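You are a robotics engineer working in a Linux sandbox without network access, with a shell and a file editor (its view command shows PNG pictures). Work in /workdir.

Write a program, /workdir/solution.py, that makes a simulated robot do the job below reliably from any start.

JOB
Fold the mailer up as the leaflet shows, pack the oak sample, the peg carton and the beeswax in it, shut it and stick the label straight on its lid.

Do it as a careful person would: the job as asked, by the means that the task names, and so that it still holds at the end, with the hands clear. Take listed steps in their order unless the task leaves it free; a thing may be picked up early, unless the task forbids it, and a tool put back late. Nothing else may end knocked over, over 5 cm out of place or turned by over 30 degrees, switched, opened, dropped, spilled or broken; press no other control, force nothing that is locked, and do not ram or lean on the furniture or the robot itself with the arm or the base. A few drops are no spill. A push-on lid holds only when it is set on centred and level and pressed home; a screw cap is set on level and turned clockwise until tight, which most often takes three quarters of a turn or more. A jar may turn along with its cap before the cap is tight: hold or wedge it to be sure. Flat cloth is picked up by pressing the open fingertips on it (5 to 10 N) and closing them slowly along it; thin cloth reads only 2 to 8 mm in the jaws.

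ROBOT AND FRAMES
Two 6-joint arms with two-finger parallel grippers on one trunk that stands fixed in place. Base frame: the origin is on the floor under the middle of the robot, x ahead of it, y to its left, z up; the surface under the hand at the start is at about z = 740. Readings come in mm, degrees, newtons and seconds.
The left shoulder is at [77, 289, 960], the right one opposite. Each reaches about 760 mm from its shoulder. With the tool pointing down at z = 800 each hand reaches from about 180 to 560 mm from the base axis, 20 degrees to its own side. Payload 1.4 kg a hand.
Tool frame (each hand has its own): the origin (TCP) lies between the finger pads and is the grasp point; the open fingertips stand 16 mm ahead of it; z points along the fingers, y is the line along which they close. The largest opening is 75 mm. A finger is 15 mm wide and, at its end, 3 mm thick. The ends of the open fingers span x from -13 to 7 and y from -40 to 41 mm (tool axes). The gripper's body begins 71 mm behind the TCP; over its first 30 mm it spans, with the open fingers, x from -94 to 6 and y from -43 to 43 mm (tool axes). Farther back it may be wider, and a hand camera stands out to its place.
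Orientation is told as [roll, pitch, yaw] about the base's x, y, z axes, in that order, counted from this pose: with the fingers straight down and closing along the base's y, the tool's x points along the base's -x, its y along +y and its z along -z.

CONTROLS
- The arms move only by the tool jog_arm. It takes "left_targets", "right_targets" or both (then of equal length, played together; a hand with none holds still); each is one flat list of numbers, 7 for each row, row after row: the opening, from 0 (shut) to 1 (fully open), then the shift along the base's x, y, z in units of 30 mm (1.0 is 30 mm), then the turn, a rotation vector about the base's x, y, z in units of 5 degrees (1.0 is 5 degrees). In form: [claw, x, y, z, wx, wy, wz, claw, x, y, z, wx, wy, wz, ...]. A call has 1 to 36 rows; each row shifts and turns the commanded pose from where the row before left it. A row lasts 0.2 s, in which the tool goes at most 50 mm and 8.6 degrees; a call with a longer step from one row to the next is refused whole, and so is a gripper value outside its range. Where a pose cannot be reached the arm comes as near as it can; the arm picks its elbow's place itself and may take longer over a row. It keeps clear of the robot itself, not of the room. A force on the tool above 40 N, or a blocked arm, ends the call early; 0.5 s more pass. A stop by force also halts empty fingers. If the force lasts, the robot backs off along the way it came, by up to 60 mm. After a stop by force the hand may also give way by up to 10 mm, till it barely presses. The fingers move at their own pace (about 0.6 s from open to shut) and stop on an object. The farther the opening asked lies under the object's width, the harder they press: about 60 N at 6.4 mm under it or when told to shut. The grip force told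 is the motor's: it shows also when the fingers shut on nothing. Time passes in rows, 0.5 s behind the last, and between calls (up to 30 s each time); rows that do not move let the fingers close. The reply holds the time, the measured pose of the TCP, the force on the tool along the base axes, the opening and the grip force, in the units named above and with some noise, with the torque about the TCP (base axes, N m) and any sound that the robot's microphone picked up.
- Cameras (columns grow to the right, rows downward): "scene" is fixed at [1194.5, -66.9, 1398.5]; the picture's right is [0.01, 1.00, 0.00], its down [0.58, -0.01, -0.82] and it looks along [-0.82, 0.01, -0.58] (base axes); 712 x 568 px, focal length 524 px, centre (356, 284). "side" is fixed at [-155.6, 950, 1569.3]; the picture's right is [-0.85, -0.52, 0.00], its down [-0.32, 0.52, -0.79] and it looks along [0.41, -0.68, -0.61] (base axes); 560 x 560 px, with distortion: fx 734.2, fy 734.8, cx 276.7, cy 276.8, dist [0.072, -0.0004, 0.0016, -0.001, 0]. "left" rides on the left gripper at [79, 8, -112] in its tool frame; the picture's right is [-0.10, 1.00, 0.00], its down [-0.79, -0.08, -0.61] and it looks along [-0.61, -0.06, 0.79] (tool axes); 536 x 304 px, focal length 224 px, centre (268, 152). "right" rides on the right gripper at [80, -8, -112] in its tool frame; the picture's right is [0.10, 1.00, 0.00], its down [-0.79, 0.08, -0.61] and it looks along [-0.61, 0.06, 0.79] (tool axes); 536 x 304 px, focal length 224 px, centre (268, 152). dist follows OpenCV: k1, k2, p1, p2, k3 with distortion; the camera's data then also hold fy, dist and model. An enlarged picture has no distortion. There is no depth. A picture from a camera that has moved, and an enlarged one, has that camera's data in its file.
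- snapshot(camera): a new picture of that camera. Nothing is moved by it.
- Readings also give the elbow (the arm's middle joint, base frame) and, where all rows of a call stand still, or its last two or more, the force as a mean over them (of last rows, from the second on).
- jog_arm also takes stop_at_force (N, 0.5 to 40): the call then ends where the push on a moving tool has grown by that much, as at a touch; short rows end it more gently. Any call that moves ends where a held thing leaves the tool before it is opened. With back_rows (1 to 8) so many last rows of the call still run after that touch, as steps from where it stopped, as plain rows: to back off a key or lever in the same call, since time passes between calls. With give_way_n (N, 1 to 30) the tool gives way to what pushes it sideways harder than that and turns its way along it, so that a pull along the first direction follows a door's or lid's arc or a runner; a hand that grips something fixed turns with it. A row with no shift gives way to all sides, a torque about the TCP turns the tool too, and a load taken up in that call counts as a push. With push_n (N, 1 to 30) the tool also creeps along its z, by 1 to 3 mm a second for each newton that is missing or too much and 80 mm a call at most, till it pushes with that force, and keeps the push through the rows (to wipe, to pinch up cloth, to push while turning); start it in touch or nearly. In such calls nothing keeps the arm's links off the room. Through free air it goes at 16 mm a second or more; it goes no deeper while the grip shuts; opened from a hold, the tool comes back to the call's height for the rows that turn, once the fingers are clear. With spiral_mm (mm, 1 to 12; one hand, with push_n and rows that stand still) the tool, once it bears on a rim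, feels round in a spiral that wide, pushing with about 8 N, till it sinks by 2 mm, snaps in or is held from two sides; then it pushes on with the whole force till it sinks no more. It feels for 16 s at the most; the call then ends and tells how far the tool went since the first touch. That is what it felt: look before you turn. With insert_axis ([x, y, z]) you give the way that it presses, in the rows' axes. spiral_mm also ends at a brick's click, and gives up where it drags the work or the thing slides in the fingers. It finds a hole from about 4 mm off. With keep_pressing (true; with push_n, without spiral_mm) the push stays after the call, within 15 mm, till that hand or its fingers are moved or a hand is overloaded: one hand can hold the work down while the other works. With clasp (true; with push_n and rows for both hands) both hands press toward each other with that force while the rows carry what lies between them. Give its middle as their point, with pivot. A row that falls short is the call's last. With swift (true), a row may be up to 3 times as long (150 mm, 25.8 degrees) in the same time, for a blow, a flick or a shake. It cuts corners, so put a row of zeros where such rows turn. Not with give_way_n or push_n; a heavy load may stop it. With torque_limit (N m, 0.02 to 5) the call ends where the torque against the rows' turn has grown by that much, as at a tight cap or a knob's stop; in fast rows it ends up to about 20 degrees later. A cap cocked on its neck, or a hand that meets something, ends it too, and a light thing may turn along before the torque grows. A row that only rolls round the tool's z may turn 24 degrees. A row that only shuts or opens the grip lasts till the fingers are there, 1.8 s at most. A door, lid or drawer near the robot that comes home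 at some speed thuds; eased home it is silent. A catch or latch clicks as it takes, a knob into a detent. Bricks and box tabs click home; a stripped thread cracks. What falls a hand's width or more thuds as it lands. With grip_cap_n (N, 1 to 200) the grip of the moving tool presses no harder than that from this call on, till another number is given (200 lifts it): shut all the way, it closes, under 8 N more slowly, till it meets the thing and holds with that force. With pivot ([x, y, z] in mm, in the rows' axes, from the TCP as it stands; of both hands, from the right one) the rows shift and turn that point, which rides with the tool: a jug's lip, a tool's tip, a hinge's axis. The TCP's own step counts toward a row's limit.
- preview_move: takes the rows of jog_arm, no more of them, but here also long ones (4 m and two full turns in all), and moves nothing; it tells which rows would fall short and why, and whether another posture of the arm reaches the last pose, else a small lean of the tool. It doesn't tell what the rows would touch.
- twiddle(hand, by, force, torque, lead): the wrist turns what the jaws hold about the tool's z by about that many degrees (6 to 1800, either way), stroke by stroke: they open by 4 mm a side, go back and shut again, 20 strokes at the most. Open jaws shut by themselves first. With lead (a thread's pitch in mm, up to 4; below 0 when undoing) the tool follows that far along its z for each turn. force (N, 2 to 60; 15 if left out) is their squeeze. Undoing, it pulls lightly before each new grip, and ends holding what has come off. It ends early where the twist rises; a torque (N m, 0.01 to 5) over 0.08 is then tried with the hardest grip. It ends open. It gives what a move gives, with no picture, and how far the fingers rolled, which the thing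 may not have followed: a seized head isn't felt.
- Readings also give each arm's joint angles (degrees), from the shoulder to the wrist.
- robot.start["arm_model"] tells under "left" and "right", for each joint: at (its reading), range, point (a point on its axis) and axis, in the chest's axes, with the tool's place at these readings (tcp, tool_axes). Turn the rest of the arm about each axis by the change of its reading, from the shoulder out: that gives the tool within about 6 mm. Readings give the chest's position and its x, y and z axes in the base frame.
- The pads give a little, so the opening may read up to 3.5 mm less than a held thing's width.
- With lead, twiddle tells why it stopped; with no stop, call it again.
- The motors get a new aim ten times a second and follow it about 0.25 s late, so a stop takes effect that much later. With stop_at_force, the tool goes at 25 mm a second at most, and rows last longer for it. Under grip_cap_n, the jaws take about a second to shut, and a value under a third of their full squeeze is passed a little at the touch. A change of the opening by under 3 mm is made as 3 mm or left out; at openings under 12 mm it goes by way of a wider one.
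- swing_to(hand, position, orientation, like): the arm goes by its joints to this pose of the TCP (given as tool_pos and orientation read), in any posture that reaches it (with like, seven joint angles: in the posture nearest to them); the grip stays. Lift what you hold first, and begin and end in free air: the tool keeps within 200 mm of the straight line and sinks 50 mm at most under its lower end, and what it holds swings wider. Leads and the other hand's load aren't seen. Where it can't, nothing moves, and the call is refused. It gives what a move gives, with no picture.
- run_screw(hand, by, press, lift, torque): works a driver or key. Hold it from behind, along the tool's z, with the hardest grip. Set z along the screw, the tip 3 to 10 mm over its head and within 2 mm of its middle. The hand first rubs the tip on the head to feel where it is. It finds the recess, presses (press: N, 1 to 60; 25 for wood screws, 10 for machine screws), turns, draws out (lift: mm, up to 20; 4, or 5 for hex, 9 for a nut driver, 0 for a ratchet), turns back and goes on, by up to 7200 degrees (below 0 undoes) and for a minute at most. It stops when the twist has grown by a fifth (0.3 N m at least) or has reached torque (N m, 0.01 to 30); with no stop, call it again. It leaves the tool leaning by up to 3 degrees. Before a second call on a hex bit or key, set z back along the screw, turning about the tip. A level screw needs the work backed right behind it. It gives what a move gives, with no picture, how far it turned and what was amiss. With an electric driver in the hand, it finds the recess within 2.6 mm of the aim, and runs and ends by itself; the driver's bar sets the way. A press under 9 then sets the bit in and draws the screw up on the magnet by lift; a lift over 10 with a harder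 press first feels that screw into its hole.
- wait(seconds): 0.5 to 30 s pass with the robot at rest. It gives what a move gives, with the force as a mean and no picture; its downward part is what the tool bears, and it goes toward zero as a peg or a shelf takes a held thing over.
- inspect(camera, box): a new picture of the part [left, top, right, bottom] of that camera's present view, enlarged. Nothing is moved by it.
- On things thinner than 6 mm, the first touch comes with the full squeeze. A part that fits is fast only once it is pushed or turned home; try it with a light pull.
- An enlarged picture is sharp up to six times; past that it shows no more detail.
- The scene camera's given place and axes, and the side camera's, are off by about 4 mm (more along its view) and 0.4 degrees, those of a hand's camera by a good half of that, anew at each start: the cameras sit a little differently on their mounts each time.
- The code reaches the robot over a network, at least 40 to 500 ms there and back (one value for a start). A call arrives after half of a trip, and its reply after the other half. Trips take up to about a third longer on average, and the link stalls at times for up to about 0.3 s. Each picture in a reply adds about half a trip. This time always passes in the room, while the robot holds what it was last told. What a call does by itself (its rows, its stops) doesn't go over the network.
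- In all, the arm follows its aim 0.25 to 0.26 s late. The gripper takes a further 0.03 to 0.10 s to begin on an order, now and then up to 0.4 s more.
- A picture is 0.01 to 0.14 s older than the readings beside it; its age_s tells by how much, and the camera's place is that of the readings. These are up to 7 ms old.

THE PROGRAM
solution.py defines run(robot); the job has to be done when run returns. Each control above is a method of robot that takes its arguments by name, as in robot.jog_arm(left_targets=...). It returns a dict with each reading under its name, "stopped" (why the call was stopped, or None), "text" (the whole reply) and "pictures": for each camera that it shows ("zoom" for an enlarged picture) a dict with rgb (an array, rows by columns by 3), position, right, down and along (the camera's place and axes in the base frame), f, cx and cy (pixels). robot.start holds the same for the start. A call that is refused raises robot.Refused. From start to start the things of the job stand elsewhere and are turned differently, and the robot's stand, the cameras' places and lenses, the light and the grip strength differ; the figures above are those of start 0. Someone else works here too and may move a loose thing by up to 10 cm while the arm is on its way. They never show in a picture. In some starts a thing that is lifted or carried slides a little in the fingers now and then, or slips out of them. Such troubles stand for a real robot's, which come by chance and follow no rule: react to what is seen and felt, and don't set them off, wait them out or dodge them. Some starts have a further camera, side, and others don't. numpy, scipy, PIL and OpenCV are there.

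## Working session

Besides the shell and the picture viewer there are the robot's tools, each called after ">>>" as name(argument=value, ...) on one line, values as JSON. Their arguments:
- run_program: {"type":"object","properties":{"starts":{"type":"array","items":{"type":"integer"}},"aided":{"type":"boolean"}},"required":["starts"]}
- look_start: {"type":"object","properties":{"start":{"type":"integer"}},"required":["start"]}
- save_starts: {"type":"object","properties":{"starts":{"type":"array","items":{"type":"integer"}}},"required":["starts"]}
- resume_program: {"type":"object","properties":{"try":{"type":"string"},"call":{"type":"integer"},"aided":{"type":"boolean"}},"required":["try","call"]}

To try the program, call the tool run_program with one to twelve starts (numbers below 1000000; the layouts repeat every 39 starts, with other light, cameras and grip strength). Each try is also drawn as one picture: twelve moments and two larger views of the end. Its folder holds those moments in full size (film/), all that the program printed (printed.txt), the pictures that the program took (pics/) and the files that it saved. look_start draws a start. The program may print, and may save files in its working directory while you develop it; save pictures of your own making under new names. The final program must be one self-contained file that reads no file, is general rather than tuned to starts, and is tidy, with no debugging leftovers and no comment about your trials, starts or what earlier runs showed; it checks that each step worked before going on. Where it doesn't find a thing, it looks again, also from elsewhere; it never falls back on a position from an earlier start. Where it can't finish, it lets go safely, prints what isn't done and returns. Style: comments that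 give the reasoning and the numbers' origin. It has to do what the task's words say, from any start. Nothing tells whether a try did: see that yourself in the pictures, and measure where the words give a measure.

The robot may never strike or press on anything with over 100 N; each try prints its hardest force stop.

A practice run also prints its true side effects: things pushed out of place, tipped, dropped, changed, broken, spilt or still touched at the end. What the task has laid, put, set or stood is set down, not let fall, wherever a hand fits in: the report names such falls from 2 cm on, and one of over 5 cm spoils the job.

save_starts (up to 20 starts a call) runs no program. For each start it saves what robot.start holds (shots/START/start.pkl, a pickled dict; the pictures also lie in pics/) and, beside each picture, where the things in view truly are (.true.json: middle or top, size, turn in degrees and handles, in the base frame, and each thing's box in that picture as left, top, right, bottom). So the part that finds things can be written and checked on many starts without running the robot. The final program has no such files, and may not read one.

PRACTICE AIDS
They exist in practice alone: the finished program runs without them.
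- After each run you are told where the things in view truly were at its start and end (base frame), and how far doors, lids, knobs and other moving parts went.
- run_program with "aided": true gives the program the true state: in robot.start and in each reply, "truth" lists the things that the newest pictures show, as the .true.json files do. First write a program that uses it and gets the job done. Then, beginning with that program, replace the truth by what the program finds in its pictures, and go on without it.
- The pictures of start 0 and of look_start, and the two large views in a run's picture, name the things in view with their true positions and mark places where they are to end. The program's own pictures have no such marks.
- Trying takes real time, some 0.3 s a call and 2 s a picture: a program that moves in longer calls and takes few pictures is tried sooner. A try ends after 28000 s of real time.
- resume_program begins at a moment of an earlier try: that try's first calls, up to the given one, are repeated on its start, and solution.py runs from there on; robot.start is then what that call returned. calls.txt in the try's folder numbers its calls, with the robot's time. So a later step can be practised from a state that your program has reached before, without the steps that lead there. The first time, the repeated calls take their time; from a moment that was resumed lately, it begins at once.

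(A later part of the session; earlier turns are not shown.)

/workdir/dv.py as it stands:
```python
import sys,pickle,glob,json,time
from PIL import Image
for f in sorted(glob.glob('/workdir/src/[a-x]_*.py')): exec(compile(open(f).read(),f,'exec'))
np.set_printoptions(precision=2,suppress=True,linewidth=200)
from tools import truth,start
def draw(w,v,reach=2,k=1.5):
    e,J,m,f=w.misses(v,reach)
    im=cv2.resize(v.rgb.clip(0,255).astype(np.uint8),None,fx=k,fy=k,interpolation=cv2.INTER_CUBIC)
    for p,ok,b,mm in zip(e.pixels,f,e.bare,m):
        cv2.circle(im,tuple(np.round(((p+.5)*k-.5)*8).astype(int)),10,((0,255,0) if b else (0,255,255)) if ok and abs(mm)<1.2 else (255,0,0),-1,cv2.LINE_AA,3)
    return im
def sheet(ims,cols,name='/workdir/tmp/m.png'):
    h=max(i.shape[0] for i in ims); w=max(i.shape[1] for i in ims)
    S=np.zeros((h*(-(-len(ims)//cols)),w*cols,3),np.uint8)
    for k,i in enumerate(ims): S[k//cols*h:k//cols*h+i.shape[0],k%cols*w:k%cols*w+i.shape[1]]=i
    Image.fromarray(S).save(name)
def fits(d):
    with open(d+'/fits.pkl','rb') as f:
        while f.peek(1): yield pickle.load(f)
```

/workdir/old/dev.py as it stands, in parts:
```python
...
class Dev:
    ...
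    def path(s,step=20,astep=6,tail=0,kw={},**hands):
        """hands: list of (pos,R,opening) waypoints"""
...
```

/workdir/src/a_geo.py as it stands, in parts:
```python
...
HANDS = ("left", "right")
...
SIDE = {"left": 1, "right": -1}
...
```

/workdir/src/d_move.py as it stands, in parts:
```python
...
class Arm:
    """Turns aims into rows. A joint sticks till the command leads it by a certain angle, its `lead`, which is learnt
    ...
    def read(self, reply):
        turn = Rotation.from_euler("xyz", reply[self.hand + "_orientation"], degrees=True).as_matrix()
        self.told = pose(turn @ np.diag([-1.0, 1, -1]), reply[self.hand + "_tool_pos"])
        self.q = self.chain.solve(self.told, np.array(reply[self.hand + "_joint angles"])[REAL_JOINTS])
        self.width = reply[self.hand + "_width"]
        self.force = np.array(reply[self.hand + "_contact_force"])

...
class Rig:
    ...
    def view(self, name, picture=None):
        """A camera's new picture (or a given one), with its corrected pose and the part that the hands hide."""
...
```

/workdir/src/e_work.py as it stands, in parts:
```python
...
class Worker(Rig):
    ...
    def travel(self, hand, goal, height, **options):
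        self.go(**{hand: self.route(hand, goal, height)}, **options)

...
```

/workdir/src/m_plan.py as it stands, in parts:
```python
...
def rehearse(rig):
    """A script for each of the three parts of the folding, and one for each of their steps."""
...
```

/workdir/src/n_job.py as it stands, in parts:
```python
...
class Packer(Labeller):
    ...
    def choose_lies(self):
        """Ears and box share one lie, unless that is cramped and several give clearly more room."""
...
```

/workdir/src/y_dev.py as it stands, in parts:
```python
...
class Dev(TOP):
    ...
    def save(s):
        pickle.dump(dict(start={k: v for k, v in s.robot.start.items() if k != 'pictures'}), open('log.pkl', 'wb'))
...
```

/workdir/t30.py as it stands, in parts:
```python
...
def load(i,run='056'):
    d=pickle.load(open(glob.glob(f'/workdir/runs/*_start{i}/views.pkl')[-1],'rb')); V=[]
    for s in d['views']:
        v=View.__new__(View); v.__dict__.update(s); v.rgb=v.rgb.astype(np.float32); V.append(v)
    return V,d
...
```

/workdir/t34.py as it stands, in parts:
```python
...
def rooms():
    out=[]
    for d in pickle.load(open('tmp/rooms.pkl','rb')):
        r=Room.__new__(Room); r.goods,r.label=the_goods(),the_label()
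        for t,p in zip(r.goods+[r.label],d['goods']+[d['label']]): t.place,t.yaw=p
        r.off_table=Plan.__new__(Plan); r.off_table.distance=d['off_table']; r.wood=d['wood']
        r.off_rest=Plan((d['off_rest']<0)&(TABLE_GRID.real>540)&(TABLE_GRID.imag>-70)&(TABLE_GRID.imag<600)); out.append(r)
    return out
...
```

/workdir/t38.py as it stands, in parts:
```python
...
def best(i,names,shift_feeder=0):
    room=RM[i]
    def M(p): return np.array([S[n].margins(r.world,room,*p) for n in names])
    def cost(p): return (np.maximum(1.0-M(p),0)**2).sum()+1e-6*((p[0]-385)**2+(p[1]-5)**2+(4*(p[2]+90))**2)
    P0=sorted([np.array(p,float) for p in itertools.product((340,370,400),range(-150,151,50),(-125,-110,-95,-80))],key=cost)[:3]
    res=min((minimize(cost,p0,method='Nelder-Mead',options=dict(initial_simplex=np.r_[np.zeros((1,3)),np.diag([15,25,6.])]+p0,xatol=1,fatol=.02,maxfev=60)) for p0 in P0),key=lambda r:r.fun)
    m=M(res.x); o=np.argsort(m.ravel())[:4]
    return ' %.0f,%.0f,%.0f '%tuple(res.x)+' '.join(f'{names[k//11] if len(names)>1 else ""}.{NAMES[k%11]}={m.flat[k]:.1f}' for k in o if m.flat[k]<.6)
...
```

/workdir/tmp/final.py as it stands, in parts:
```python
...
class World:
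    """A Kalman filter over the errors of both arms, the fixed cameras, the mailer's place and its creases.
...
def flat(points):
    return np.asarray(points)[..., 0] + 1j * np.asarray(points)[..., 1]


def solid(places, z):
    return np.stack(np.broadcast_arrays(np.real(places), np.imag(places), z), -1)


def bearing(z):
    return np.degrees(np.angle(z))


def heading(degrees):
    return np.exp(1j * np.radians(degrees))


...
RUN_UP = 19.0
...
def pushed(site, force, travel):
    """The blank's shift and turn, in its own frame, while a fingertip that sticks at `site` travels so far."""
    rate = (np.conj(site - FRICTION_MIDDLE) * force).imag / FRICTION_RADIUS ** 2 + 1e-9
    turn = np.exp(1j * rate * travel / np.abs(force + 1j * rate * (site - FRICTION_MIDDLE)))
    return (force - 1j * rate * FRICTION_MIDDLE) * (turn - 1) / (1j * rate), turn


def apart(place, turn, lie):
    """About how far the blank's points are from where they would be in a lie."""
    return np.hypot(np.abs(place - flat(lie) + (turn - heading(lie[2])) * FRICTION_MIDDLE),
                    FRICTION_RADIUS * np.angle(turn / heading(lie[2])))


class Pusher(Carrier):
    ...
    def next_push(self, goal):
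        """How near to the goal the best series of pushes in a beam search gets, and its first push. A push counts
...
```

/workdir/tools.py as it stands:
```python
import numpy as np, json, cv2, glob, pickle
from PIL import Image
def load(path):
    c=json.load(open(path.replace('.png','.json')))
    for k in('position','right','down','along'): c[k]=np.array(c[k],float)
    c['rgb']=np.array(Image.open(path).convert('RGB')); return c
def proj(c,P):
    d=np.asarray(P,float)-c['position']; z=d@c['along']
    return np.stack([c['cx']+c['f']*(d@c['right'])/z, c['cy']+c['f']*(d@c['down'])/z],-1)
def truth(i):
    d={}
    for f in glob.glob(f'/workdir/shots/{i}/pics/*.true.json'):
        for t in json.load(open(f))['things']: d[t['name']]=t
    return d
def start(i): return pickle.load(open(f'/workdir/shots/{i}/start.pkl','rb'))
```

View /workdir/tmp/m.png

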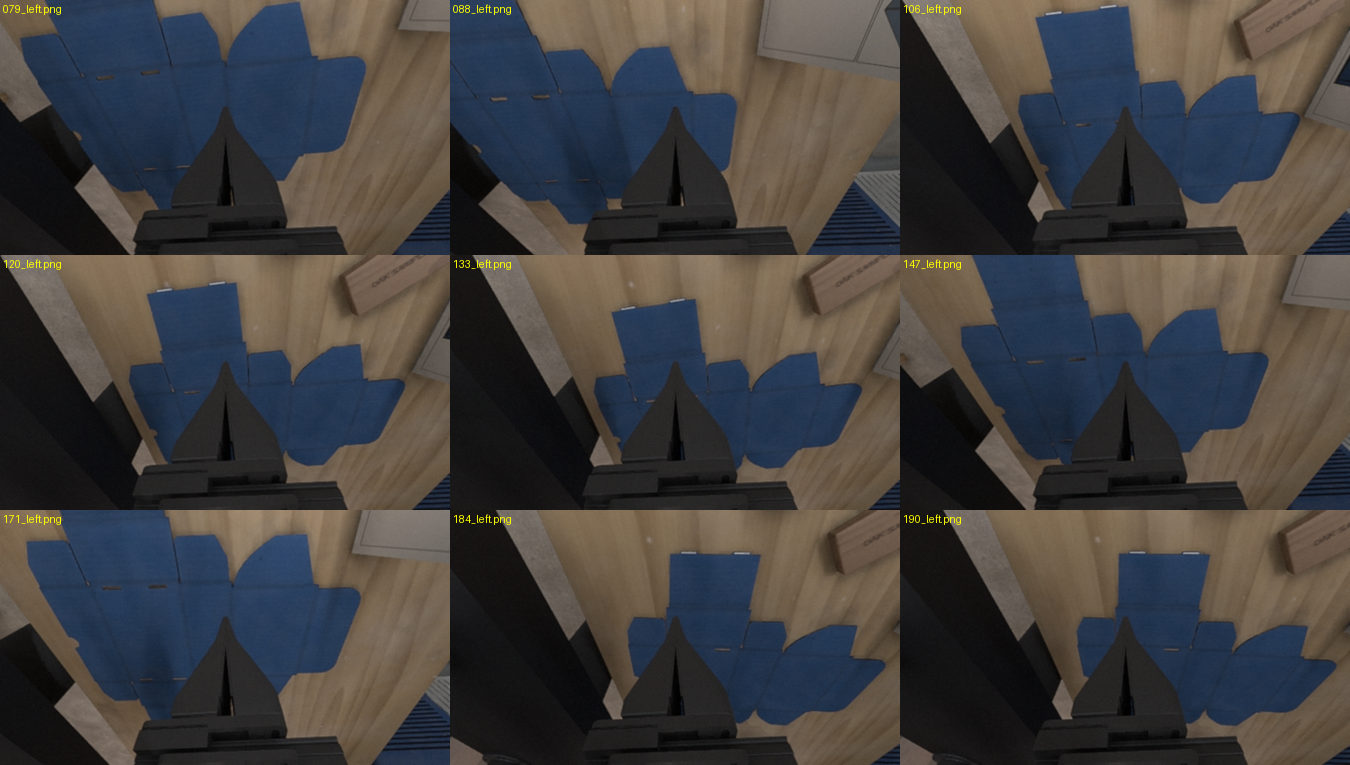

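```bash
cd /workdir && export OMP_NUM_THREADS=1; cat > t96.py <<'F'
from dv import *
import t34
class R: pass
i=30
r=R(); r.start=start(i); p=object.__new__(Packer); p.robot=r; p.world=World(r.start); p.room=t34.rooms()[i]; p.say=lambda *a:None
p.arms={h:Arm(p.world,h,r.start) for h in HANDS}
p.world.x[p.world.at['mailer']]=(274,74,-98)
p.scripts=rehearse(p); p.choose_lies(); print(p.lies)
for g in p.room.goods:
    if 'carton' in g.name: g.place,g.yaw=419+422j,-91
goal=p.lies['ears']
for lie in [(274,74,-98),(337,93,-95),(335,90,-95)]:
    p.world.x[p.world.at['mailer']]=lie
    for k in range(6):
        left,push=p.next_push(goal); (site,normal,force,travel),place,turn=push,flat(p.lie()),heading(p.lie()[2])
        step,spun=pushed(site,force,travel.real)
        print(p.lie().round(),round(left,1),push.round(2),'tip',np.round(place+turn*(site-RUN_UP*normal)))
        p.world.x[p.world.at['mailer']]=solid(place+turn*step,bearing(turn*spun))
    print()
F
python3 t96.py; python3 - <<'F'
import json,glob
for f in sorted(glob.glob('/workdir/runs/082_start186/pics/*_[lr]*.json'),key=lambda f:int(f.split('/')[-1].split('_')[0]))[14:50]:
    j=json.load(open(f)); print(f.split('/')[-1][:-5],[round(x) for x in j['position']],end='; ')
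F
```

```text
{'ears': array([369.51,  98.42, -92.86]), 'box': array([369.51,  98.42, -92.86]), 'lid': array([389.96,   0.21, -90.06])}
026_left [352, 269, 978]; 027_right [341, -164, 968]; 029_left [323, 291, 935]; 030_right [315, -185, 930]; 036_left [328, 248, 937]; 040_left [331, 254, 890]; 060_right [360, -118, 984]; 070_left [322, 362, 997]; 079_left [421, 248, 994]; 088_left [517, 264, 994]; 098_right [295, -182, 984]; 106_left [348, 369, 1000]; 112_left [292, 559, 996]; 113_right [288, -437, 985]; 120_left [347, 371, 995]; 127_left [334, 383, 997]; 133_left [332, 372, 998]; 141_left [440, 246, 996]; 147_left [428, 268, 994]; 156_right [327, -202, 984]; 165_left [459, 274, 996]; 171_left [462, 258, 997]; 178_left [461, 260, 1000]; 184_left [326, 390, 991]; 190_left [328, 390, 990]; 196_left [324, 391, 992]; 202_left [326, 389, 990]; 208_left [326, 390, 992]; 214_left [327, 390, 992]; 221_left [327, 388, 990]; 227_left [326, 389, 990]; 233_left [327, 390, 991]; 239_left [357, 412, 939]; 240_right [288, -214, 932]; 247_left [328, 391, 993]; 253_left [328, 390, 989]; Traceback (most recent call last):
  File "/workdir/t96.py", line 15, in <module>
    left,push=p.next_push(goal); (site,normal,force,travel),place,turn=push,flat(p.lie()),heading(p.lie()[2])
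              ~~~~~~~~~~~^^^^^^
  File "/workdir/src/i_push.py", line 76, in next_push
    for_blank, for_hand = self.room.plan(8, 12), self.room.plan(32, 65)
                          ~~~~~~~~~~~~~~^^^^^^^
  File "/workdir/src/g_room.py", line 160, in plan
    plan = Plan(self.blank)
                ^^^^^^^^^^
AttributeError: 'Room' object has no attribute 'blank'. Did you mean: 'plan'?
```

```bash
cd /workdir && cat t34.py | head -30; sed -n 100,296p src/g_room.py
```

```text
from t33 import *
def rooms():
    out=[]
    for d in pickle.load(open('tmp/rooms.pkl','rb')):
        r=Room.__new__(Room); r.goods,r.label=the_goods(),the_label()
        for t,p in zip(r.goods+[r.label],d['goods']+[d['label']]): t.place,t.yaw=p
        r.off_table=Plan.__new__(Plan); r.off_table.distance=d['off_table']; r.wood=d['wood']
        r.off_rest=Plan((d['off_rest']<0)&(TABLE_GRID.real>540)&(TABLE_GRID.imag>-70)&(TABLE_GRID.imag<600)); out.append(r)
    return out
def stages(d):
    return [('ears', lambda: [d.fold_ear(h,e) for h in ('right','left') for e in ('back ear','front ear')]),
            ('flaps', lambda: (d.crease_flap('right'),d.crease_flap('left'))),
            ('front', lambda: d.crease_front()),
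            ('back', lambda: (d.stroke('right', 'back', 32, -6), d.stroke('left', 'back', 63, -6),d.bend_lid_back('right'),d.stroke('right', 'back', 94, -6), d.close_walls('right'))),
            ('roll', lambda: (d.roll_side('right'),d.let_go('left'), d.hold_side('right'), d.roll_side('left'),d.let_go('right'))),
            ('wings', lambda: (d.steady('left'), d.raise_lid('right', 18),d.fold_wing('right'),d.let_go('left'), d.park('right'), d.steady('right'), d.fold_wing('left'))),
            ('shut', lambda: (d.crease_tuck('left'),d.shut('left'), d.let_go('right')))]
NAMES='hand card bar edge gap Lj Lobs Lbar Rj Robs Rbar'.split()
def scripts():
    r=Rig(R(37)); d=Rehearsal(r); S={}
    for n,f in stages(d):
        d.moments,d.card=[],[]; f(); S[n]=Script(d)
    return r,S
if __name__=='__main__':
    t0=time.time(); r,S=scripts(); print(time.time()-t0); room=rooms()[37]; print(NAMES)
    for n,s in S.items():
        t0=time.time(); m=s.margins(r.world,room,392,10,-90); print(n.ljust(6),m.round(1),len(s.hands),len(s.card),[len(p[0]) for p in s.poses.values()],'%.3f'%(time.time()-t0))
    """Signed distances on the table's grid from an area; above 0 outside of it."""

    def __init__(self, area):
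        inner, outer = (cv2.distanceTransform(np.uint8(part), cv2.DIST_L2, 5) for part in (area, ~area))
        self.distance = CELL * np.clip(outer - inner, -999, 999)

    def __call__(self, places):
        return self.distance[cells(places)]


class Room:
    """What the arms and the card have to keep clear of."""

    def __init__(self, views, floor):
        self.wood = mosaic(views, looks_like_table, TABLE_GRID, TABLE + 1, 0)[0]
        self.blank = Plan(owner_at(apply(inverse(floor), solid(TABLE_GRID, TABLE))) > 0)(TABLE_GRID) < 14

        # The table stands square to the robot and is 1152 mm wide in the pictures. Some views take the floor for wood,
        # but far fewer than the table, and things on it hide only part of each strip.
        strips, width = np.percentile(np.maximum(self.wood, self.blank)[50:175], 80, 0), 1152 // CELL
        right = np.argmax(np.convolve(strips, np.ones(width), "valid"))
        top = slice(right, right + width)
        # Its near edge is where, coming from x = 420, the rows stop being mostly wood.
        shares = [np.percentile(np.r_[row[~covered], 1], 65)
                  for row, covered in zip(self.wood[80::-1, top], self.blank[80::-1, top])]
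        near = 81 - np.argmax(np.cumsum(np.array(shares) - 0.55))
        table = np.zeros(TABLE_GRID.shape, bool)
        table[near:, top] = True
        self.off_table = Plan(table)
        self.goods, self.label = the_goods(), the_label()

    def turn_label_to_feeder(self):
        """The label's outline is the same both ways round; beyond its far end the feeder hides the table."""
        beyond = grid(62j, 45, 24, 4) * heading(self.label.yaw)
        ends = [np.maximum(self.wood, self.blank)[cells(self.label.place + s * beyond)].mean() for s in (1, -1)]
        self.label.yaw = (self.label.yaw + 180 * np.argmin(ends) + 180) % 360 - 180

    def map_the_rest(self):
        """What else stands on the table counts as tall. A place is bare if a quarter of the views sees wood there,
        for the others may look at something before it."""
        rest = (self.off_table(TABLE_GRID) < -20) & (self.wood < 0.25) & ~self.blank
        for frame, low, high in self.feeder() + self.boxes(self.goods):
            rest &= outside(solid(TABLE_GRID, TABLE + 1), frame, low, high) > 28
        self.off_rest = Plan(cv2.morphologyEx(np.uint8(rest), cv2.MORPH_OPEN, np.ones((13, 13))) > 0)

    def free_for(self, thing):
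        """Where a thing may be: on the table, and not where another one is, unless it was put on that."""
        free = self.off_table(TABLE_GRID) < -10
        for other in self.goods + [self.label]:
            if other is thing or other.place is None:
                continue
            if thing.place is None or abs(thing.place - other.place) > 45:
                free &= other.beyond(TABLE_GRID, other.place, other.yaw) > 15
        return free

    def plan(self, low, tall):
        """Distances from the goods less `low`, or from the taller things less `tall`, whichever is smaller."""
        def near(boxes, z):
            return Plan(np.min([outside(solid(TABLE_GRID, TABLE + z), *box) for box in boxes], 0) < 1).distance

        plan = Plan(self.blank)
        plan.distance = np.minimum(near(self.boxes(self.goods), 8) - low,
                                   np.minimum(near(self.feeder(), 73), self.off_rest.distance) - tall)
        return plan

    def feeder(self):
        """The feeder's block and the end of the label that stands out, as measured from the label's middle."""
        return [(self.label.frame(), (-60, -27, -125), (60, 91, 0)), (self.label.frame(), (-38, -50, -4), (38, 0, 0))]

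    def boxes(self, goods):
        """Boxes are a frame and two corners in it. These reach into the table, so that nothing passes under them."""
        return [(good.frame(), good.size * (-0.5, -0.5, -3), good.size * (0.5, 0.5, 1)) for good in goods]

    def clearance(self, points, boxes):
        """How far points are from the boxes and from the rest. That is the leaflet, which in the pictures leans away
        from the robot by 28 degrees and is 270 mm high."""
        height = points[..., 2] - TABLE
        rest = np.maximum(0.9 * self.off_rest(flat(points) - 0.5 * height) - 4, height - 275)
        return np.min([rest] + [outside(points, *box) for box in boxes], 0)


def arm_margins(world, room, hand, tools):
    """For each pose, how well the joints stay in range and the arm keeps clear; 1 is enough, 0 is at the limit.
    Here and in all other margins, the divisor is about how far the plan may be off."""
    q, balls = postures(hand, tools)
    low, high = (world.chains[hand].limits + world.x[world.at[hand, "joints"], None]).T
    return np.array([np.minimum(q - low, high - q).min(1) / 8 + 0.2,
                     (room.clearance(balls, room.feeder()) - ARM_RADII).min(1) / 15,
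                     (off_body(balls) - ARM_RADII).min(1) / 25 + 0.5])


# ---------------------------------------------------------------- looking round

# x, y, z, the camera's bearing and the lean, for the left hand; the right one mirrors them. Together they show all of
# the table that is in reach, from postures unlike enough to tell the joints' errors apart.
LOOKOUTS = ((310, 400, 920, 180, (-3, 0)), (380, 480, 900, 105, (0, 0)), (440, 270, 900, 160, (-12, 0)),
            (300, 170, 920, 180, (-3, 0)), (420, 200, 890, 55, (0, 0)))
MORE_LOOKOUTS = ((330, 300, 910, 130, (0, 0)), (400, 400, 900, 180, (-10, 0)), (330, 480, 900, 150, (0, 0)))
# These count sideways, ahead and up from the mailer: postures like the work's teach the errors where they matter.
CLOSE_LOOKOUTS = ((130, -30, 110, 130, (-12, 25)), (130, 20, 110, 90, (0, 5)), (120, 0, 100, 90, (-5, 22)))
# Before the errors are learnt, the blank's edges may show 30 mm from where they are expected.
WIDE_REACHES = (30, 30, 20, 20, 12, 8, 5, 3, 2, 2)


class Finder(Worker):
    def stand_by(self, *hands):
        """Takes hands up and out to their own sides, the farther if the mailer lies that way."""
        for hand in hands:
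            out = 330 + np.clip(SIDE[hand] * self.world.floor()[1, 3], 0, 150)
            aside = self.overhead(hand, 330, out, 880, 120, (0, 15))
            if np.abs(between(self.arms[hand].aim.tool, aside.tool)).max() > 1:
                self.travel(hand, aside, 105)

    def overhead(self, hand, x, y, z, camera, lean):
        return aim((x, y * SIDE[hand], z), camera * SIDE[hand], (lean[0], lean[1] * SIDE[hand]), OPEN)

    def look_from(self, spot, hands=HANDS):
        self.go(**{hand: [self.overhead(hand, *spot)] for hand in hands})
        return [self.view(hand) for hand in hands]

    def toned(self, views):
        """Makes views ready for seeking things, with their cameras where they are now known to have been."""
        for view in views:
            self.world.place(view)
            view.tones = np.float16(tones(view))
        return views

    def learn_from(self, views):
        """Fits the cameras to the flat blank one by one, and undoes what doesn't fit. At first a wrist may be off by
        7 degrees, which is farther than edges are sought; then the silhouette has to be matched first."""
        world = self.world
        for view in sorted(views, key=lambda view: view.name in HANDS):
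            before = world.x.copy(), world.P.copy()
            tries = [(FITS, *before)]
            for joints in [[]] + [world.at[hand, "joints"][3:] for hand in HANDS if hand == view.name]:
                world.x, world.P = before[0].copy(), before[1].copy()
                world.search([view], [([k], world.x[k] + np.linspace(-9, 9, 13)[:, None]) for k in joints])
                good, sought = world.fit([view], WIDE_REACHES)
                tries.append((good / max(sought, 60), world.x, world.P))
                if tries[-1][0] > 0.6:
                    break
            _, world.x, world.P = max(tries, key=lambda tried: tried[0]); self.say('learnt', view.name, [round(t[0], 2) for t in tries[1:]], sought)

    def find_blank(self, views):
        """Returns how well the blank's outline matches; under 0.2 it is only a part or something else."""
        share, *lie = seek_blank(views)
        self.world.reset(self.world.at["mailer"], lie, (25, 25, 8))
        self.learn_from(views)
        return share

    def explore(self):
        """Finds the blank, learns on it how the arms and cameras err, and then maps the table."""
        world = self.world
        views = [self.view(name, picture) for name, picture in self.robot.start["pictures"].items()]
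        share = self.find_blank(views); self.say('blank', share)
        for spot in LOOKOUTS:
            new = self.look_from(spot) + [self.view(name) for name in self.fixed if spot is LOOKOUTS[0]]
            views += new
            if share < 0.2:
                share = self.find_blank(new)
            else:
                self.learn_from(new)
        self.require(share >= 0.2, "the blank was not found")
        x, y = np.clip(world.floor()[:2, 3], (330, -70), (430, 50))
        for u, v, z, *turn in CLOSE_LOOKOUTS:
            self.go(**{hand: [self.overhead(hand, x + v, u + y * SIDE[hand], TABLE + z, *turn)] for hand in HANDS})
            views += [self.view(hand) for hand in HANDS]
            self.learn_from(views[-2:])
        room = self.room = Room(self.toned(views), world.floor())
        # The oak differs least from the table, so it is sought when the other goods have been ruled out.
        for thing in room.goods[::-1] + [room.label]:
            if not self.spot(thing, views):
                self.search_for(thing)
        room.turn_label_to_feeder()
        room.map_the_rest()

    def spot(self, thing, views, near=None, faint=1.0):
        """Notes where the views show a thing, within `near` mm of its last place or anywhere; tells whether they do.
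        For a match that confirms the last find, the share `faint` of the least score is enough."""
        away = np.abs(TABLE_GRID - thing.place) / near if near else 0
        score, place, yaw = thing.seek(views, self.room.free_for(thing) * (away < 1) * (1 - 0.25 * away ** 2)); self.seen(thing, score, place, yaw)
        turn = 0 if thing.corner else (yaw - thing.yaw + 90) % 180 - 90
        found = score > thing.least * (faint if near and abs(place - thing.place) < 12 and abs(turn) < 6 else 1)
        if found:
            thing.place, thing.yaw = place, thing.yaw + turn
        return found

    def search_for(self, thing):
        """Looks for a thing all over the table: from new places first, then from the first ones again."""
        self.stand_by(*HANDS)
        views = self.toned([self.view(name) for name in self.fixed])
        for spots in (MORE_LOOKOUTS, LOOKOUTS[:4]):
            for spot in spots:
                views += self.toned(self.look_from(spot))
            if self.spot(thing, views):
                return
        raise Hindered(f"the {thing.name} was not found")
```

```bash
cd /workdir && export OMP_NUM_THREADS=1; sed -i 's/^goal=p.lies/p.room.blank=np.zeros(TABLE_GRID.shape,bool); p.room.blank[0,0]=True\ngoal=p.lies/' t96.py && python3 t96.py; ls runs | grep -E "start(30|69|108|147)$"; for d in runs/07*_start147 runs/0[67]*_start108; do echo $d; grep -h "^lies\|^stroke\|== make\|== fold the right back" $d/log.txt | cut -c1-130 | head -14; done
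```

```text
{'ears': array([369.51,  98.42, -92.86]), 'box': array([369.51,  98.42, -92.86]), 'lid': array([389.96,   0.21, -90.06])}
[274.  74. -98.] 7.6 [236.  +0.j    -1.  +0.j    -0.95+0.31j  70.  +0.j  ] tip (239-179j)
[301. 132. -94.] 7.6 [-236.  +0.j      1.  +0.j      0.95+0.31j  108.  +0.j  ] tip (321+386j)
[ 321.   35. -100.] 7.6 [236.  +0.j    -1.  +0.j    -0.95+0.31j  88.  +0.j  ] tip (277-216j)
[357. 107. -95.] 7.6 [207.  -54.j     0.   +1.j     0.31 +0.95j  28.   +0.j  ] tip (265-92j)
[366. 100. -91.] 2.0 [-207.  -54.j     -0.   +1.j      0.31 +0.95j   10.   +0.j  ] tip (296+308j)
[370. 100. -92.] 5.1 [207.  +54.j    -0.   -1.j     0.31 -0.95j  10.   +0.j  ] tip (434-110j)

[337.  93. -95.] 7.3 [207.  -54.j     0.   +1.j    -0.31 +0.95j  40.   +0.j  ] tip (246-107j)
[354.  93. -89.] 5.7 [-207.-54.j   -0. +1.j   -0. +1.j   28. +0.j] tip (277+298j)
[365.  96. -93.] 3.5 [207.  -54.j     0.   +1.j    -0.31 +0.95j  10.   +0.j  ] tip (280-106j)
[369.  96. -92.] 3.0 [-207.  -54.j     -0.   +1.j     -0.31 +0.95j   10.   +0.j  ] tip (302+305j)
[372.  98. -93.] 3.6 [-207.+54.j    0. -1.j    0. -1.j   10. +0.j] tip (457+301j)
[368.  97. -92.] 2.5 [-207.  -54.j     -0.   +1.j     -0.31 +0.95j   10.   +0.j  ] tip (301+306j)

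[335.  90. -95.] 6.0 [-207.  -54.j     -0.   +1.j     -0.31 +0.95j   28.   +0.j  ] tip (280+303j)
[ 345.   96. -100.] 6.0 [207.  -54.j     0.   +1.j    -0.31 +0.95j  54.   +0.j  ] tip (238-96j)
[368.  94. -91.] 2.7 [144.-86.j  -1. +0.j  -1. +0.j  10. +0.j] tip (278-67j)
[368. 101. -93.] 5.0 [-207.  -54.j     -0.   +1.j      0.31 +0.95j   10.   +0.j  ] tip (305+311j)
[372. 100. -94.] 1.5 [-207.  +54.j      0.   -1.j      0.31 -0.95j   10.   +0.j  ] tip (461+301j)
[368.  98. -93.] 4.6 [-207.  -54.j     -0.   +1.j     -0.31 +0.95j   10.   +0.j  ] tip (305+308j)

011_start30
066_start30
068_start69
069_start69
078_start147
runs/078_start147
lies {'ears': array([ 389.2,   99.9, -101.4]), 'box': array([ 389.2,   99.9, -101.4]), 'lid': array([390.1,   4.9, -90.1])} 0.0723
== make room done at call 62 t=86
stroke right 740.0 239-177j -> [309.1 148.5 -93.7]
stroke left 740.0 406+317j -> [ 322.4  101.6 -104.8]
stroke right 740.0 352-79j -> [347.4 141.7 -98.9]
stroke left 740.0 368+403j -> [ 361.    52.2 -101.2]
stroke right 740.0 247-94j -> [ 372.7   71.3 -104.3]
stroke right 740.0 413-99j -> [ 397.1  104.8 -102.7]
== fold the right back ear done at call 152 t=217
runs/0[67]*_start108grep: runs/0[67]*_start108/log.txt: No such file or directory
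```

```bash
cd /workdir && cat > ends.py <<'F'
"""ends.py RUN: for each start, the last look into the open box and the end view."""
import sys,glob,json,numpy as np
from PIL import Image,ImageDraw
run=sys.argv[1]; ds=sorted(glob.glob(f'/workdir/runs/{run}_start*')); ds=[d for d in ds if not sys.argv[2:] or d.split('start')[1] in sys.argv[2:]]
S=Image.new('RGB',(4*320,((len(ds)+3)//4)*300))
for k,d in enumerate(ds):
    im=Image.open(d+'/film.png').crop((640,600,1280,1000)).resize((320,200)); 
    last=Image.open(sorted(glob.glob(d+'/film/*.png'))[-1]).convert('RGB'); a=np.asarray(last).astype(int)
    m=(a[...,2]>a[...,0]+22)&(a[...,2]>a[...,1]+8); import cv2
    w=(a.min(2)>120)&(np.ptp(a,axis=2)<25); k9=np.ones((25,25),np.float32)
    sc=cv2.blur(np.float32(m),(41,41))*cv2.blur(np.float32(w),(21,21)); h,wd=sc.shape
    sc*=np.exp(-((np.arange(h)[:,None]-h/2)**2+(np.arange(wd)-wd/2)**2)/2/120**2)
    y,x=np.unravel_index(sc.argmax(),sc.shape)
    c=last.crop((x-80,y-70,x+80,y+80)).resize((320,300),Image.LANCZOS); ImageDraw.Draw(c).text((3,3),d.split('start')[1],fill='yellow')
    S.paste(c,(k%4*320,k//4*300))
S.save('/workdir/tmp/m.png')
F
python3 ends.py 082
```

```text
(no output)
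```

View /workdir/tmp/m.png

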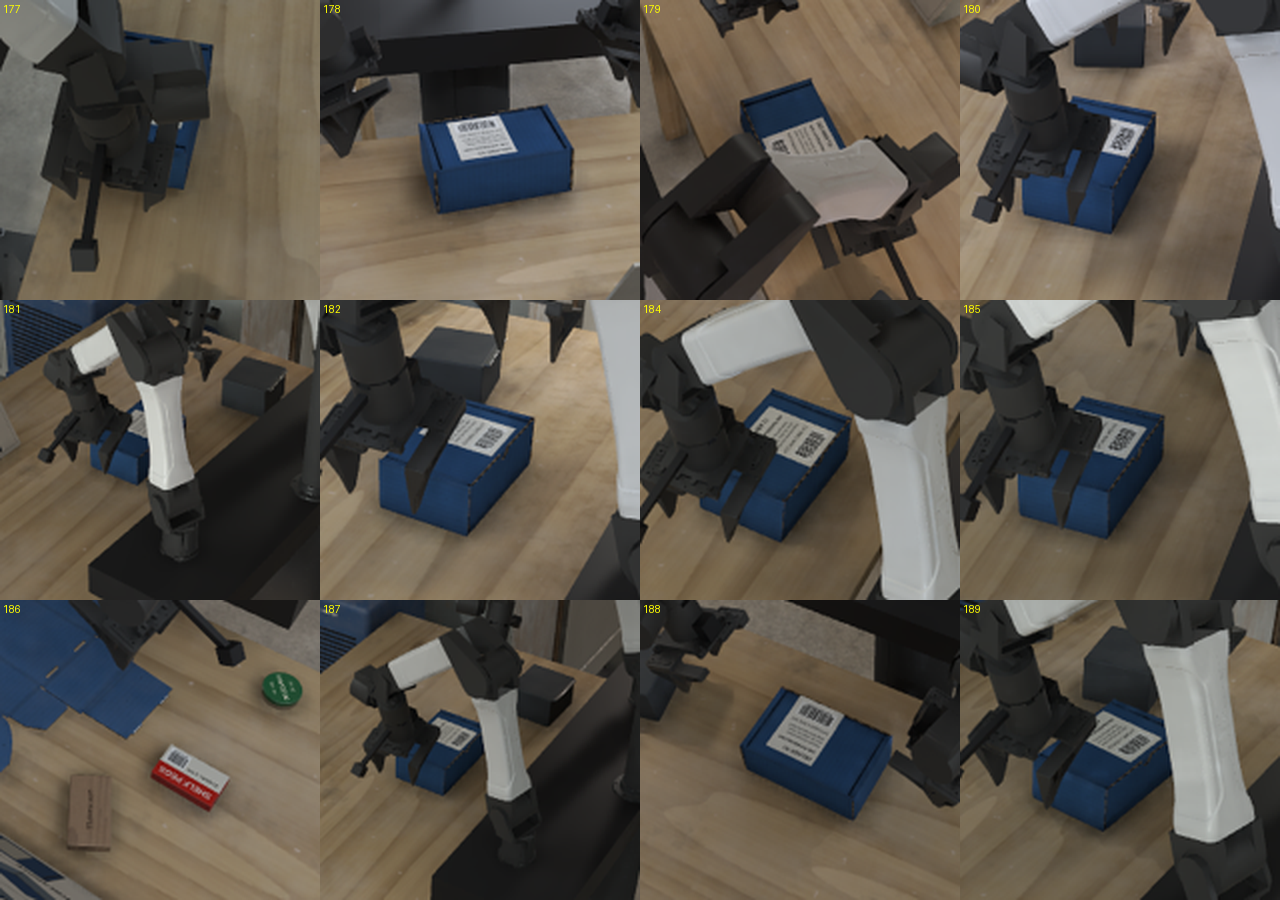

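```bash
cd /workdir && cat src/l_label.py
```

```text
# ---------------------------------------------------------------- the label

# Where the leaflet shows the label, in the mailer's frame.
LABEL_SPOT = shift(20.5, 0, 72)
# The label hangs 87 mm from the grip, and has to pass over the feeder and the box.
LABEL_WAY = 175
# Ways to hold the shut box by a side wall's top.
RIM_HOLDS = [aim((u, v, 73), camera, lean, force=(-3, 0, -16))
             for u, v, camera, lean in ((89, 27, -59, (22, 8)), (89, 20, -75, (28, 14)), (88, 0, -90, (25, 8)))]


def label_jaws(slant, side, tilt, free, width=0.0):
    """The jaws 13 mm within the label's near end, in its frame. They come in `slant` degrees off its length, with
    either `side` up, and the label is bent up by `tilt` about a line `free` mm from the grip. Letting `free` grow
    peels it off, and letting it shrink rolls it on, without ever pushing along the paper."""
    grip, fingers = np.array([-22 * sin(slant), -37, 0]), np.array([sin(slant), cos(slant), 0])
    level = pose(np.c_[np.cross(side * Z, fingers), side * Z, fingers], grip) @ shift(z=-12)
    return Aim(spin(-X, tilt, grip + free * Y) @ level, width)


def under_edge(slant, side, tilt, raised, behind=0.0):
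    """The lower pad on the label's edge while that is bent up by `raised` degrees, 29 mm from the feeder's rim.
    The upper fingertip stays 13 mm over the label."""
    width = np.interp(raised, (0, tilt), (min((17 * sin(tilt) + 13) / cos(tilt), OPEN), 16))
    edge = 29 * np.array([0, cos(tilt) - cos(raised), sin(raised) - sin(tilt)])
    up = np.array([0, sin(tilt), cos(tilt)])
    return label_jaws(slant, side, tilt, 16, width).moved(shift(*edge + (width / 2 - behind) * up))


def laying(slant, side, tilt, turn, free, width=0.0, back=0.0):
    """The same jaws over the lid, in the mailer's frame."""
    return label_jaws(slant, side, tilt, free, width).moved(LABEL_SPOT @ spin(Z, turn) @ shift(y=-back))


def leaving(*plan):
    """The jaws opened round the label's tail, and then drawn back from it."""
    return [laying(*plan, 14, 14, back) for back in (0, 36)]


def label_holds(turn):
    """The left hand on the label's far end, told as for the right one."""
    return [touch((-10, 36 * cos(turn), 72), -Z, camera, (22, 8 * cos(turn)), force=-13 * Z)
            for camera in (-130, -90, 0)]


class Labeller(Shutter):
    """The feeder stands on the right, so the right hand takes the label."""

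    def plan_label(self):
        """The grip's slant and side, the tilts at the feeder and on the lid, and the label's turn on the lid. One grip
        has to serve at both places. The label lies straight either way round; the half turn is the second choice."""
        feeder, box = self.room.feeder()[:1], [(self.world.floor(), (-95, -61, 0), (95, 61, 60))]
        grips = [(slant, side) for slant in np.arange(-75, 76, 7.5) for side in (1, -1)]
        tilts = np.array([30, 40, 45, 50, 55, 60, 66])

        def costs(frame, boxes, poses):
            aims = [[one.moved(frame) for one in poses(*grip, tilt)] for grip in grips for tilt in tilts]
            margins = []
            for stage in [*zip(*aims), [raised_to(way[-1], TABLE + LABEL_WAY) for way in aims]]:
                tools, widths = poses_of(stage), widths_of(stage)
                margins += [self.hand_margins("right", tools, boxes, widths),
                            (hand_points(tools, widths)[0][..., 2].min(1) - TABLE) / 12]
            return shortfall(np.min(margins, 0)).reshape(-1, len(tilts))

        take = 0.004 * np.abs(tilts - 57) + costs(self.room.label.frame(), feeder, lambda *grip: [
            under_edge(*grip, 0, 7), under_edge(*grip, 0, 7).drawn_back(35),
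            label_jaws(*grip, 16), label_jaws(*grip, 90)])
        plans = []
        for turn in (0, 180):
            lay = 0.006 * np.abs(tilts - 45) + costs(self.world.floor(), feeder + box, lambda *grip: [
                *leaving(*grip, turn), laying(*grip, turn, 87)])
            for k, (slant, side) in enumerate(grips):
                gap = self.best_hold(label_holds(turn), leaving(slant, side, tilts[lay[k].argmin()], turn))[1]
                cost = take[k].min() + lay[k].min() + shortfall(gap / 30) + 0.002 * abs(slant) + turn / 1000
                plans.append((cost, slant, side, tilts[take[k].argmin()], tilts[lay[k].argmin()], turn))
        self.say('label plan', min(plans))
        self.require(min(plans)[0] < 4, "the label cannot be reached")
        return min(plans)[1:]

    def look_at_label(self):
        """Looks down on the label's place with the right hand; tells whether the label is there."""
        label = self.room.label
        overs = [aim(solid(label.place, TABLE + 140), camera, solid(lean * heading(camera), 0), OPEN)
                 for lean in (0, -12, 12) for camera in range(0, 360, 15)]
        margins = self.hand_margins("right", poses_of(overs), self.room.feeder())
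        self.travel("right", overs[np.argmax(np.minimum(margins, 2))], 120)
        return self.spot(label, self.toned([self.steady_view("right")]), 130)

    def squeeze(self):
        """Shuts the right hand as hard as it can, and returns the motor's force."""
        return self.push(rest=5, grip_cap_n=200, right=[self.arms["right"].aim.but(0)])["right_grip_force"]

    def take_label(self):
        """Bends the label's free end up with the lower pad, pinches it and peels the label off."""
        self.park(*HANDS)
        self.survey()
        self.stand_by("left")
        empty = self.squeeze()
        if not self.look_at_label():
            self.search_for(self.room.label)
            self.require(self.look_at_label(), "the label does not show on the feeder")
        slant, side, tilt, *on_lid = self.plan_label()
        frame, self.label_plan = self.room.label.frame(), (slant, side, *on_lid)
        around = under_edge(slant, side, tilt, 0, 7).moved(frame)
        self.travel("right", around.drawn_back(35), 130, within=2)
        self.go(right=[around], within=1.5, speed=60)
        self.push(30, 1, right=[under_edge(slant, side, tilt, raised).moved(frame) for raised in steps(0, tilt, 12)])
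        self.push(50, 4, grip_cap_n=200, right=[label_jaws(slant, side, tilt, 16).moved(frame)]); self.show("label pinched", "right")
        peeled = label_jaws(slant, side, tilt, 90).moved(frame)
        self.push(50, 1, right=[peeled, raised_to(peeled, TABLE + LABEL_WAY)]); self.show("label peeled", "right"); self.say('empty', empty)
        # The label reads only 0 to 0.4 mm, but the motor presses a third harder on it than on nothing.
        self.require(self.squeeze() > 1.18 * empty or self.arms["right"].width > 0.15, "the label is not in the jaws")

    def best_hold(self, holds, clear_of):
        """The left hand's hold on the shut box that keeps farthest from the right hand's aims, and that gap."""
        def gap(hold):
            both = self.placed("left", [hold] * len(clear_of)), self.placed("right", clear_of)
            return arms_apart(*[(poses_of(aims), widths_of(aims)) for aims in both]).min()

        return max(((hold, gap(hold)) for hold in holds), key=lambda pair: pair[1])

    def hold_lid(self, holds, clear_of):
        """The left hand keeps the light box from following the right one."""
        pressing = self.best_hold(holds, clear_of)[0]
        on = pressing.but(force=NOTHING)
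        self.travel("left", self.placed("left", [on.moved(shift(25, 0, 40))])[0], 105)
        self.move("left", on.moved(shift(z=7)), within=2)
        self.press("left", on, pressing, rest=1); self.show("holds", "left")

    def lay_label(self):
        """Rolls the label on from its far end. The lower pad sticks to the glue, so it is drawn out from under the
        tail while the other hand presses the far end down."""
        plan = self.label_plan
        (over,) = self.placed("right", [laying(*plan, 87)])
        self.travel("right", raised_to(over, TABLE + LABEL_WAY), LABEL_WAY, speed=110)
        with suppress(Hindered):
            self.survey((), 3, ("left", *self.fixed))
        self.move("right", laying(*plan, 87).moved(shift(z=14)), within=1.5, speed=90); self.show("label over", "right")
        # Once the glue has touched, drawing the hand back would take the box along.
        for free in (80, 14):
            with suppress(Hindered):
                self.press("right", laying(*plan, free), speed=40, rest=1); self.show("label laid", "right")
        opened, drawn = leaving(*plan)
        self.hold_lid(label_holds(plan[-1]), [opened, drawn])
        self.press("right", opened, rest=3)
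        self.press("right", drawn, speed=40, rest=1); self.show("label left", "right")
        self.let_go("left")

    def wipe_label(self):
        """Strokes across the label with the shut fingertips, which are 15 mm wide, from its far end to its tail."""
        lanes = np.linspace(43, -43, 7) * cos(self.label_plan[-1])
        path = [touch(apply(LABEL_SPOT, (32 * side, lane, 0)), -Z, -90, (20, 0), 0, (side, 0, -4))
                for k, lane in enumerate(lanes) for side in (-(-1) ** k, (-1) ** k)]
        above = [end.but(force=NOTHING).moved(shift(z=8)) for end in (path[0], path[-1])]
        self.stand_by("left")
        self.travel("right", self.placed("right", above)[0], 105, within=2)
        self.hold_lid(RIM_HOLDS, path)
        self.press("right", *path, above[1], speed=70); self.show("wiped", "right")
        self.park("right")
        self.let_go("left")

    def check_label(self):
        """Seeks the label on the lid, and holds its edges against the box's."""
        label = self.room.label
        self.survey()
        spot = self.world.floor() @ LABEL_SPOT
        label.place, label.yaw, label.base = flat(spot[:3, 3]), bearing(flat(spot[:3, 0])), 70
        views = self.toned([self.view(hand) for hand in HANDS])
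        self.require(self.spot(label, views, 50), "the label is not on the lid")
        self.require(abs(label.yaw - bearing(flat(spot[:3, 0]))) < 6, "the label is crooked")
```

```bash
cd /workdir && cat > inbox.py <<'F'
"""inbox.py RUN: for each start, the left camera's picture that shows most of the beeswax's green in the blue box."""
import sys,glob,numpy as np,cv2
from PIL import Image,ImageDraw
run=sys.argv[1]; ds=sorted(glob.glob(f'/workdir/runs/{run}_start*'))
S=Image.new('RGB',(4*300,((len(ds)+3)//4)*200))
for k,d in enumerate(ds):
    fs=sorted(glob.glob(d+'/pics/*_left.png'),key=lambda f:int(f.split('/')[-1].split('_')[0]))[-16:]; best=(0,fs[-1],268,100)
    for f in fs:
        a=np.asarray(Image.open(f).convert('RGB')).astype(int)
        g=(a[...,1]>a[...,0]+12)&(a[...,1]>a[...,2]+2); b=(a[...,2]>a[...,0]+10)&(a[...,2]>a[...,1]+3)
        sc=cv2.blur(np.float32(g),(31,31))*cv2.blur(np.float32(b),(121,121))
        y,x=np.unravel_index(sc.argmax(),sc.shape)
        if sc.max()>best[0]: best=(sc.max(),f,x,y)
    _,f,x,y=best; c=Image.open(f).convert('RGB').point(lambda v:255*(v/255)**0.6).crop((x-120,y-80,x+120,y+80)).resize((300,200))
    ImageDraw.Draw(c).text((3,3),d.split('start')[1]+' '+f.split('/')[-1],fill='yellow'); S.paste(c,(k%4*300,k//4*200))
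S.save('/workdir/tmp/m.png')
F
python3 inbox.py 082
```

```text
(no output)
```

View /workdir/tmp/m.png

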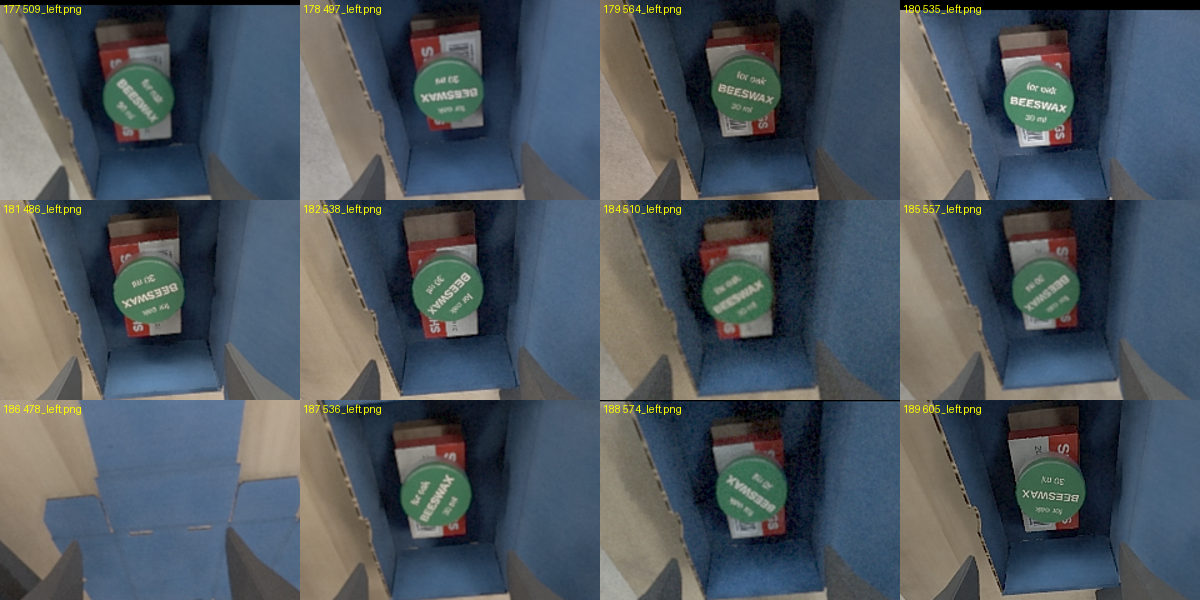

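```bash
cd /workdir && python3 - <<'F'
import glob,pickle,re,numpy as np,os
rows=[]
for f in sorted(glob.glob('ckpt/*_stick-the-label_*.pkl'),key=os.path.getmtime)[-48:]:
    c=pickle.load(open(f,'rb')); tr=c['dev']['tr']; n=f.split('/')[1].split('_')[0]
    L=np.array(tr['label']['centre']); a,b=[np.array(tr[f'mailer {s} wall top']['centre'][:2]) for s in ('right','left')]
    u=(a-b)/np.linalg.norm(a-b); v=np.array([-u[1],u[0]]); d=L[:2]-(a+b)/2; yaw=np.degrees(np.arctan2(u[1],u[0]))
    logs=sorted(glob.glob(f'runs/*_start{n}/log.txt')); pl=[l for l in open(logs[-1]) if l.startswith('label plan')]
    plan=re.findall(r'-?\d+\.?\d*',re.sub(r'np\.\w+','',pl[-1]))[1:] if pl else None
    rows.append((n,d@u,d@v,(tr['label']['yaw']-yaw+90)%180-90,plan))
for t in ('0','180'):
    R=[r for r in rows if r[4] and r[4][-1]==t]; A=np.array([r[1:4] for r in R]); print(t,len(R),A.mean(0).round(1),A.std(0).round(1))
    print('  '.join(f"{r[0]}:{r[2]:.0f}(s{float(r[4][0]):.0f},{r[4][1]},t{r[4][3]})" for r in R))
F
```

```text
0 40 [21.4 -1.   0.1] [2.7 3.3 0.7]
128:-2(s0,-1,t45)  119:-1(s-22,1,t45)  134:-1(s0,-1,t45)  131:2(s0,-1,t45)  139:-3(s0,-1,t45)  140:-8(s-38,1,t40)  132:2(s0,-1,t45)  137:1(s0,-1,t45)  133:-2(s-45,1,t45)  129:-6(s15,-1,t45)  143:-0(s0,-1,t45)  145:-1(s0,-1,t45)  152:-3(s-22,1,t40)  147:1(s0,-1,t45)  141:2(s15,-1,t45)  146:0(s22,-1,t45)  149:-3(s0,-1,t45)  148:7(s22,-1,t45)  142:-2(s-45,1,t45)  144:2(s0,-1,t45)  150:-7(s0,-1,t45)  154:-5(s22,-1,t45)  153:-1(s30,-1,t45)  162:0(s0,-1,t45)  158:-2(s30,-1,t45)  157:1(s0,-1,t45)  164:-2(s-15,-1,t45)  161:-2(s0,-1,t45)  155:2(s0,-1,t45)  163:-0(s0,-1,t45)  171:-3(s0,-1,t45)  170:7(s0,-1,t45)  168:-2(s15,-1,t45)  167:1(s0,-1,t45)  165:-7(s0,-1,t45)  172:-3(s-45,1,t45)  175:-5(s0,-1,t45)  173:-3(s0,-1,t45)  276:1(s-38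,1,t40)  183:4(s0,-1,t45)
180 8 [21.1  0.7  0.3] [2.1 3.4 0.5]
135:-1(s60,1,t45)  130:7(s52,1,t45)  160:2(s38,1,t66)  234:-1(s68,1,t45)  166:5(s68,1,t45)  169:-3(s68,1,t45)  195:-1(s60,1,t45)  174:-3(s68,1,t45)
```

```bash
cd /workdir && cat > t98.py <<'F'
from dv import *
rows=[]
for f in sorted(glob.glob('runs/07[589]_*/log.txt')+glob.glob('runs/08[01]_*/log.txt')):
    L=open(f).read().split('\n'); prev=None
    for k,l in enumerate(L):
        m=re.match(r'\s*look \d+ \S+ \[([^\]]*)\]',l)
        if m: cur=np.array(m[1].split(),float); prev=cur
        s=re.match(r'stroke (\w+) ([\d.]+) (\S+) -> \[([^\]]*)\]',l)
        if s and prev is not None and float(s[2])<741:
            nx=None
            for q in L[k+1:k+7]:
                m=re.match(r'\s*look \d+ \S+ \[([^\]]*)\]',q)
                if not m: break
                nx=np.array(m[1].split(),float)
            if nx is None: continue
            ex=np.array(s[4].split(),float); d=lambda a:apart(flat(a),heading(a[2]),prev); tip=complex(s[3])
            rows.append((f[5:17],s[1][0],tip,abs(tip-(60+300j*SIDE[s[1]])),d(ex),d(nx)))
A=np.array([r[3:] for r in rows]); print(len(A))
for lo,hi in ((0,9),(9,16),(16,30),(30,60),(60,200)):
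    m=(A[:,1]>=lo)&(A[:,1]<hi); print(lo,hi,m.sum(),np.percentile(A[m,2]/A[m,1],[2,10,50,90]))
for r in rows:
    if r[5]<r[4]/3: print(r[0],r[1],r[2],'%.0f exp %.0f got %.1f'%r[3:])
F
OMP_NUM_THREADS=1 python3 t98.py
```

```text
164
0 9 12 [0.7  0.76 1.35 1.81]
9 16 15 [0.57 0.75 1.06 1.54]
16 30 35 [0.27 0.78 1.2  1.39]
30 60 46 [0.52 0.86 1.04 1.25]
60 200 56 [0.23 0.75 1.04 1.12]
075_start129 r (271-367j) 221 exp 68 got 14.2
075_start129 r (339-296j) 279 exp 76 got 5.0
075_start129 r (472-310j) 412 exp 45 got 10.2
075_start131 r (261-128j) 265 exp 25 got 0.1
```

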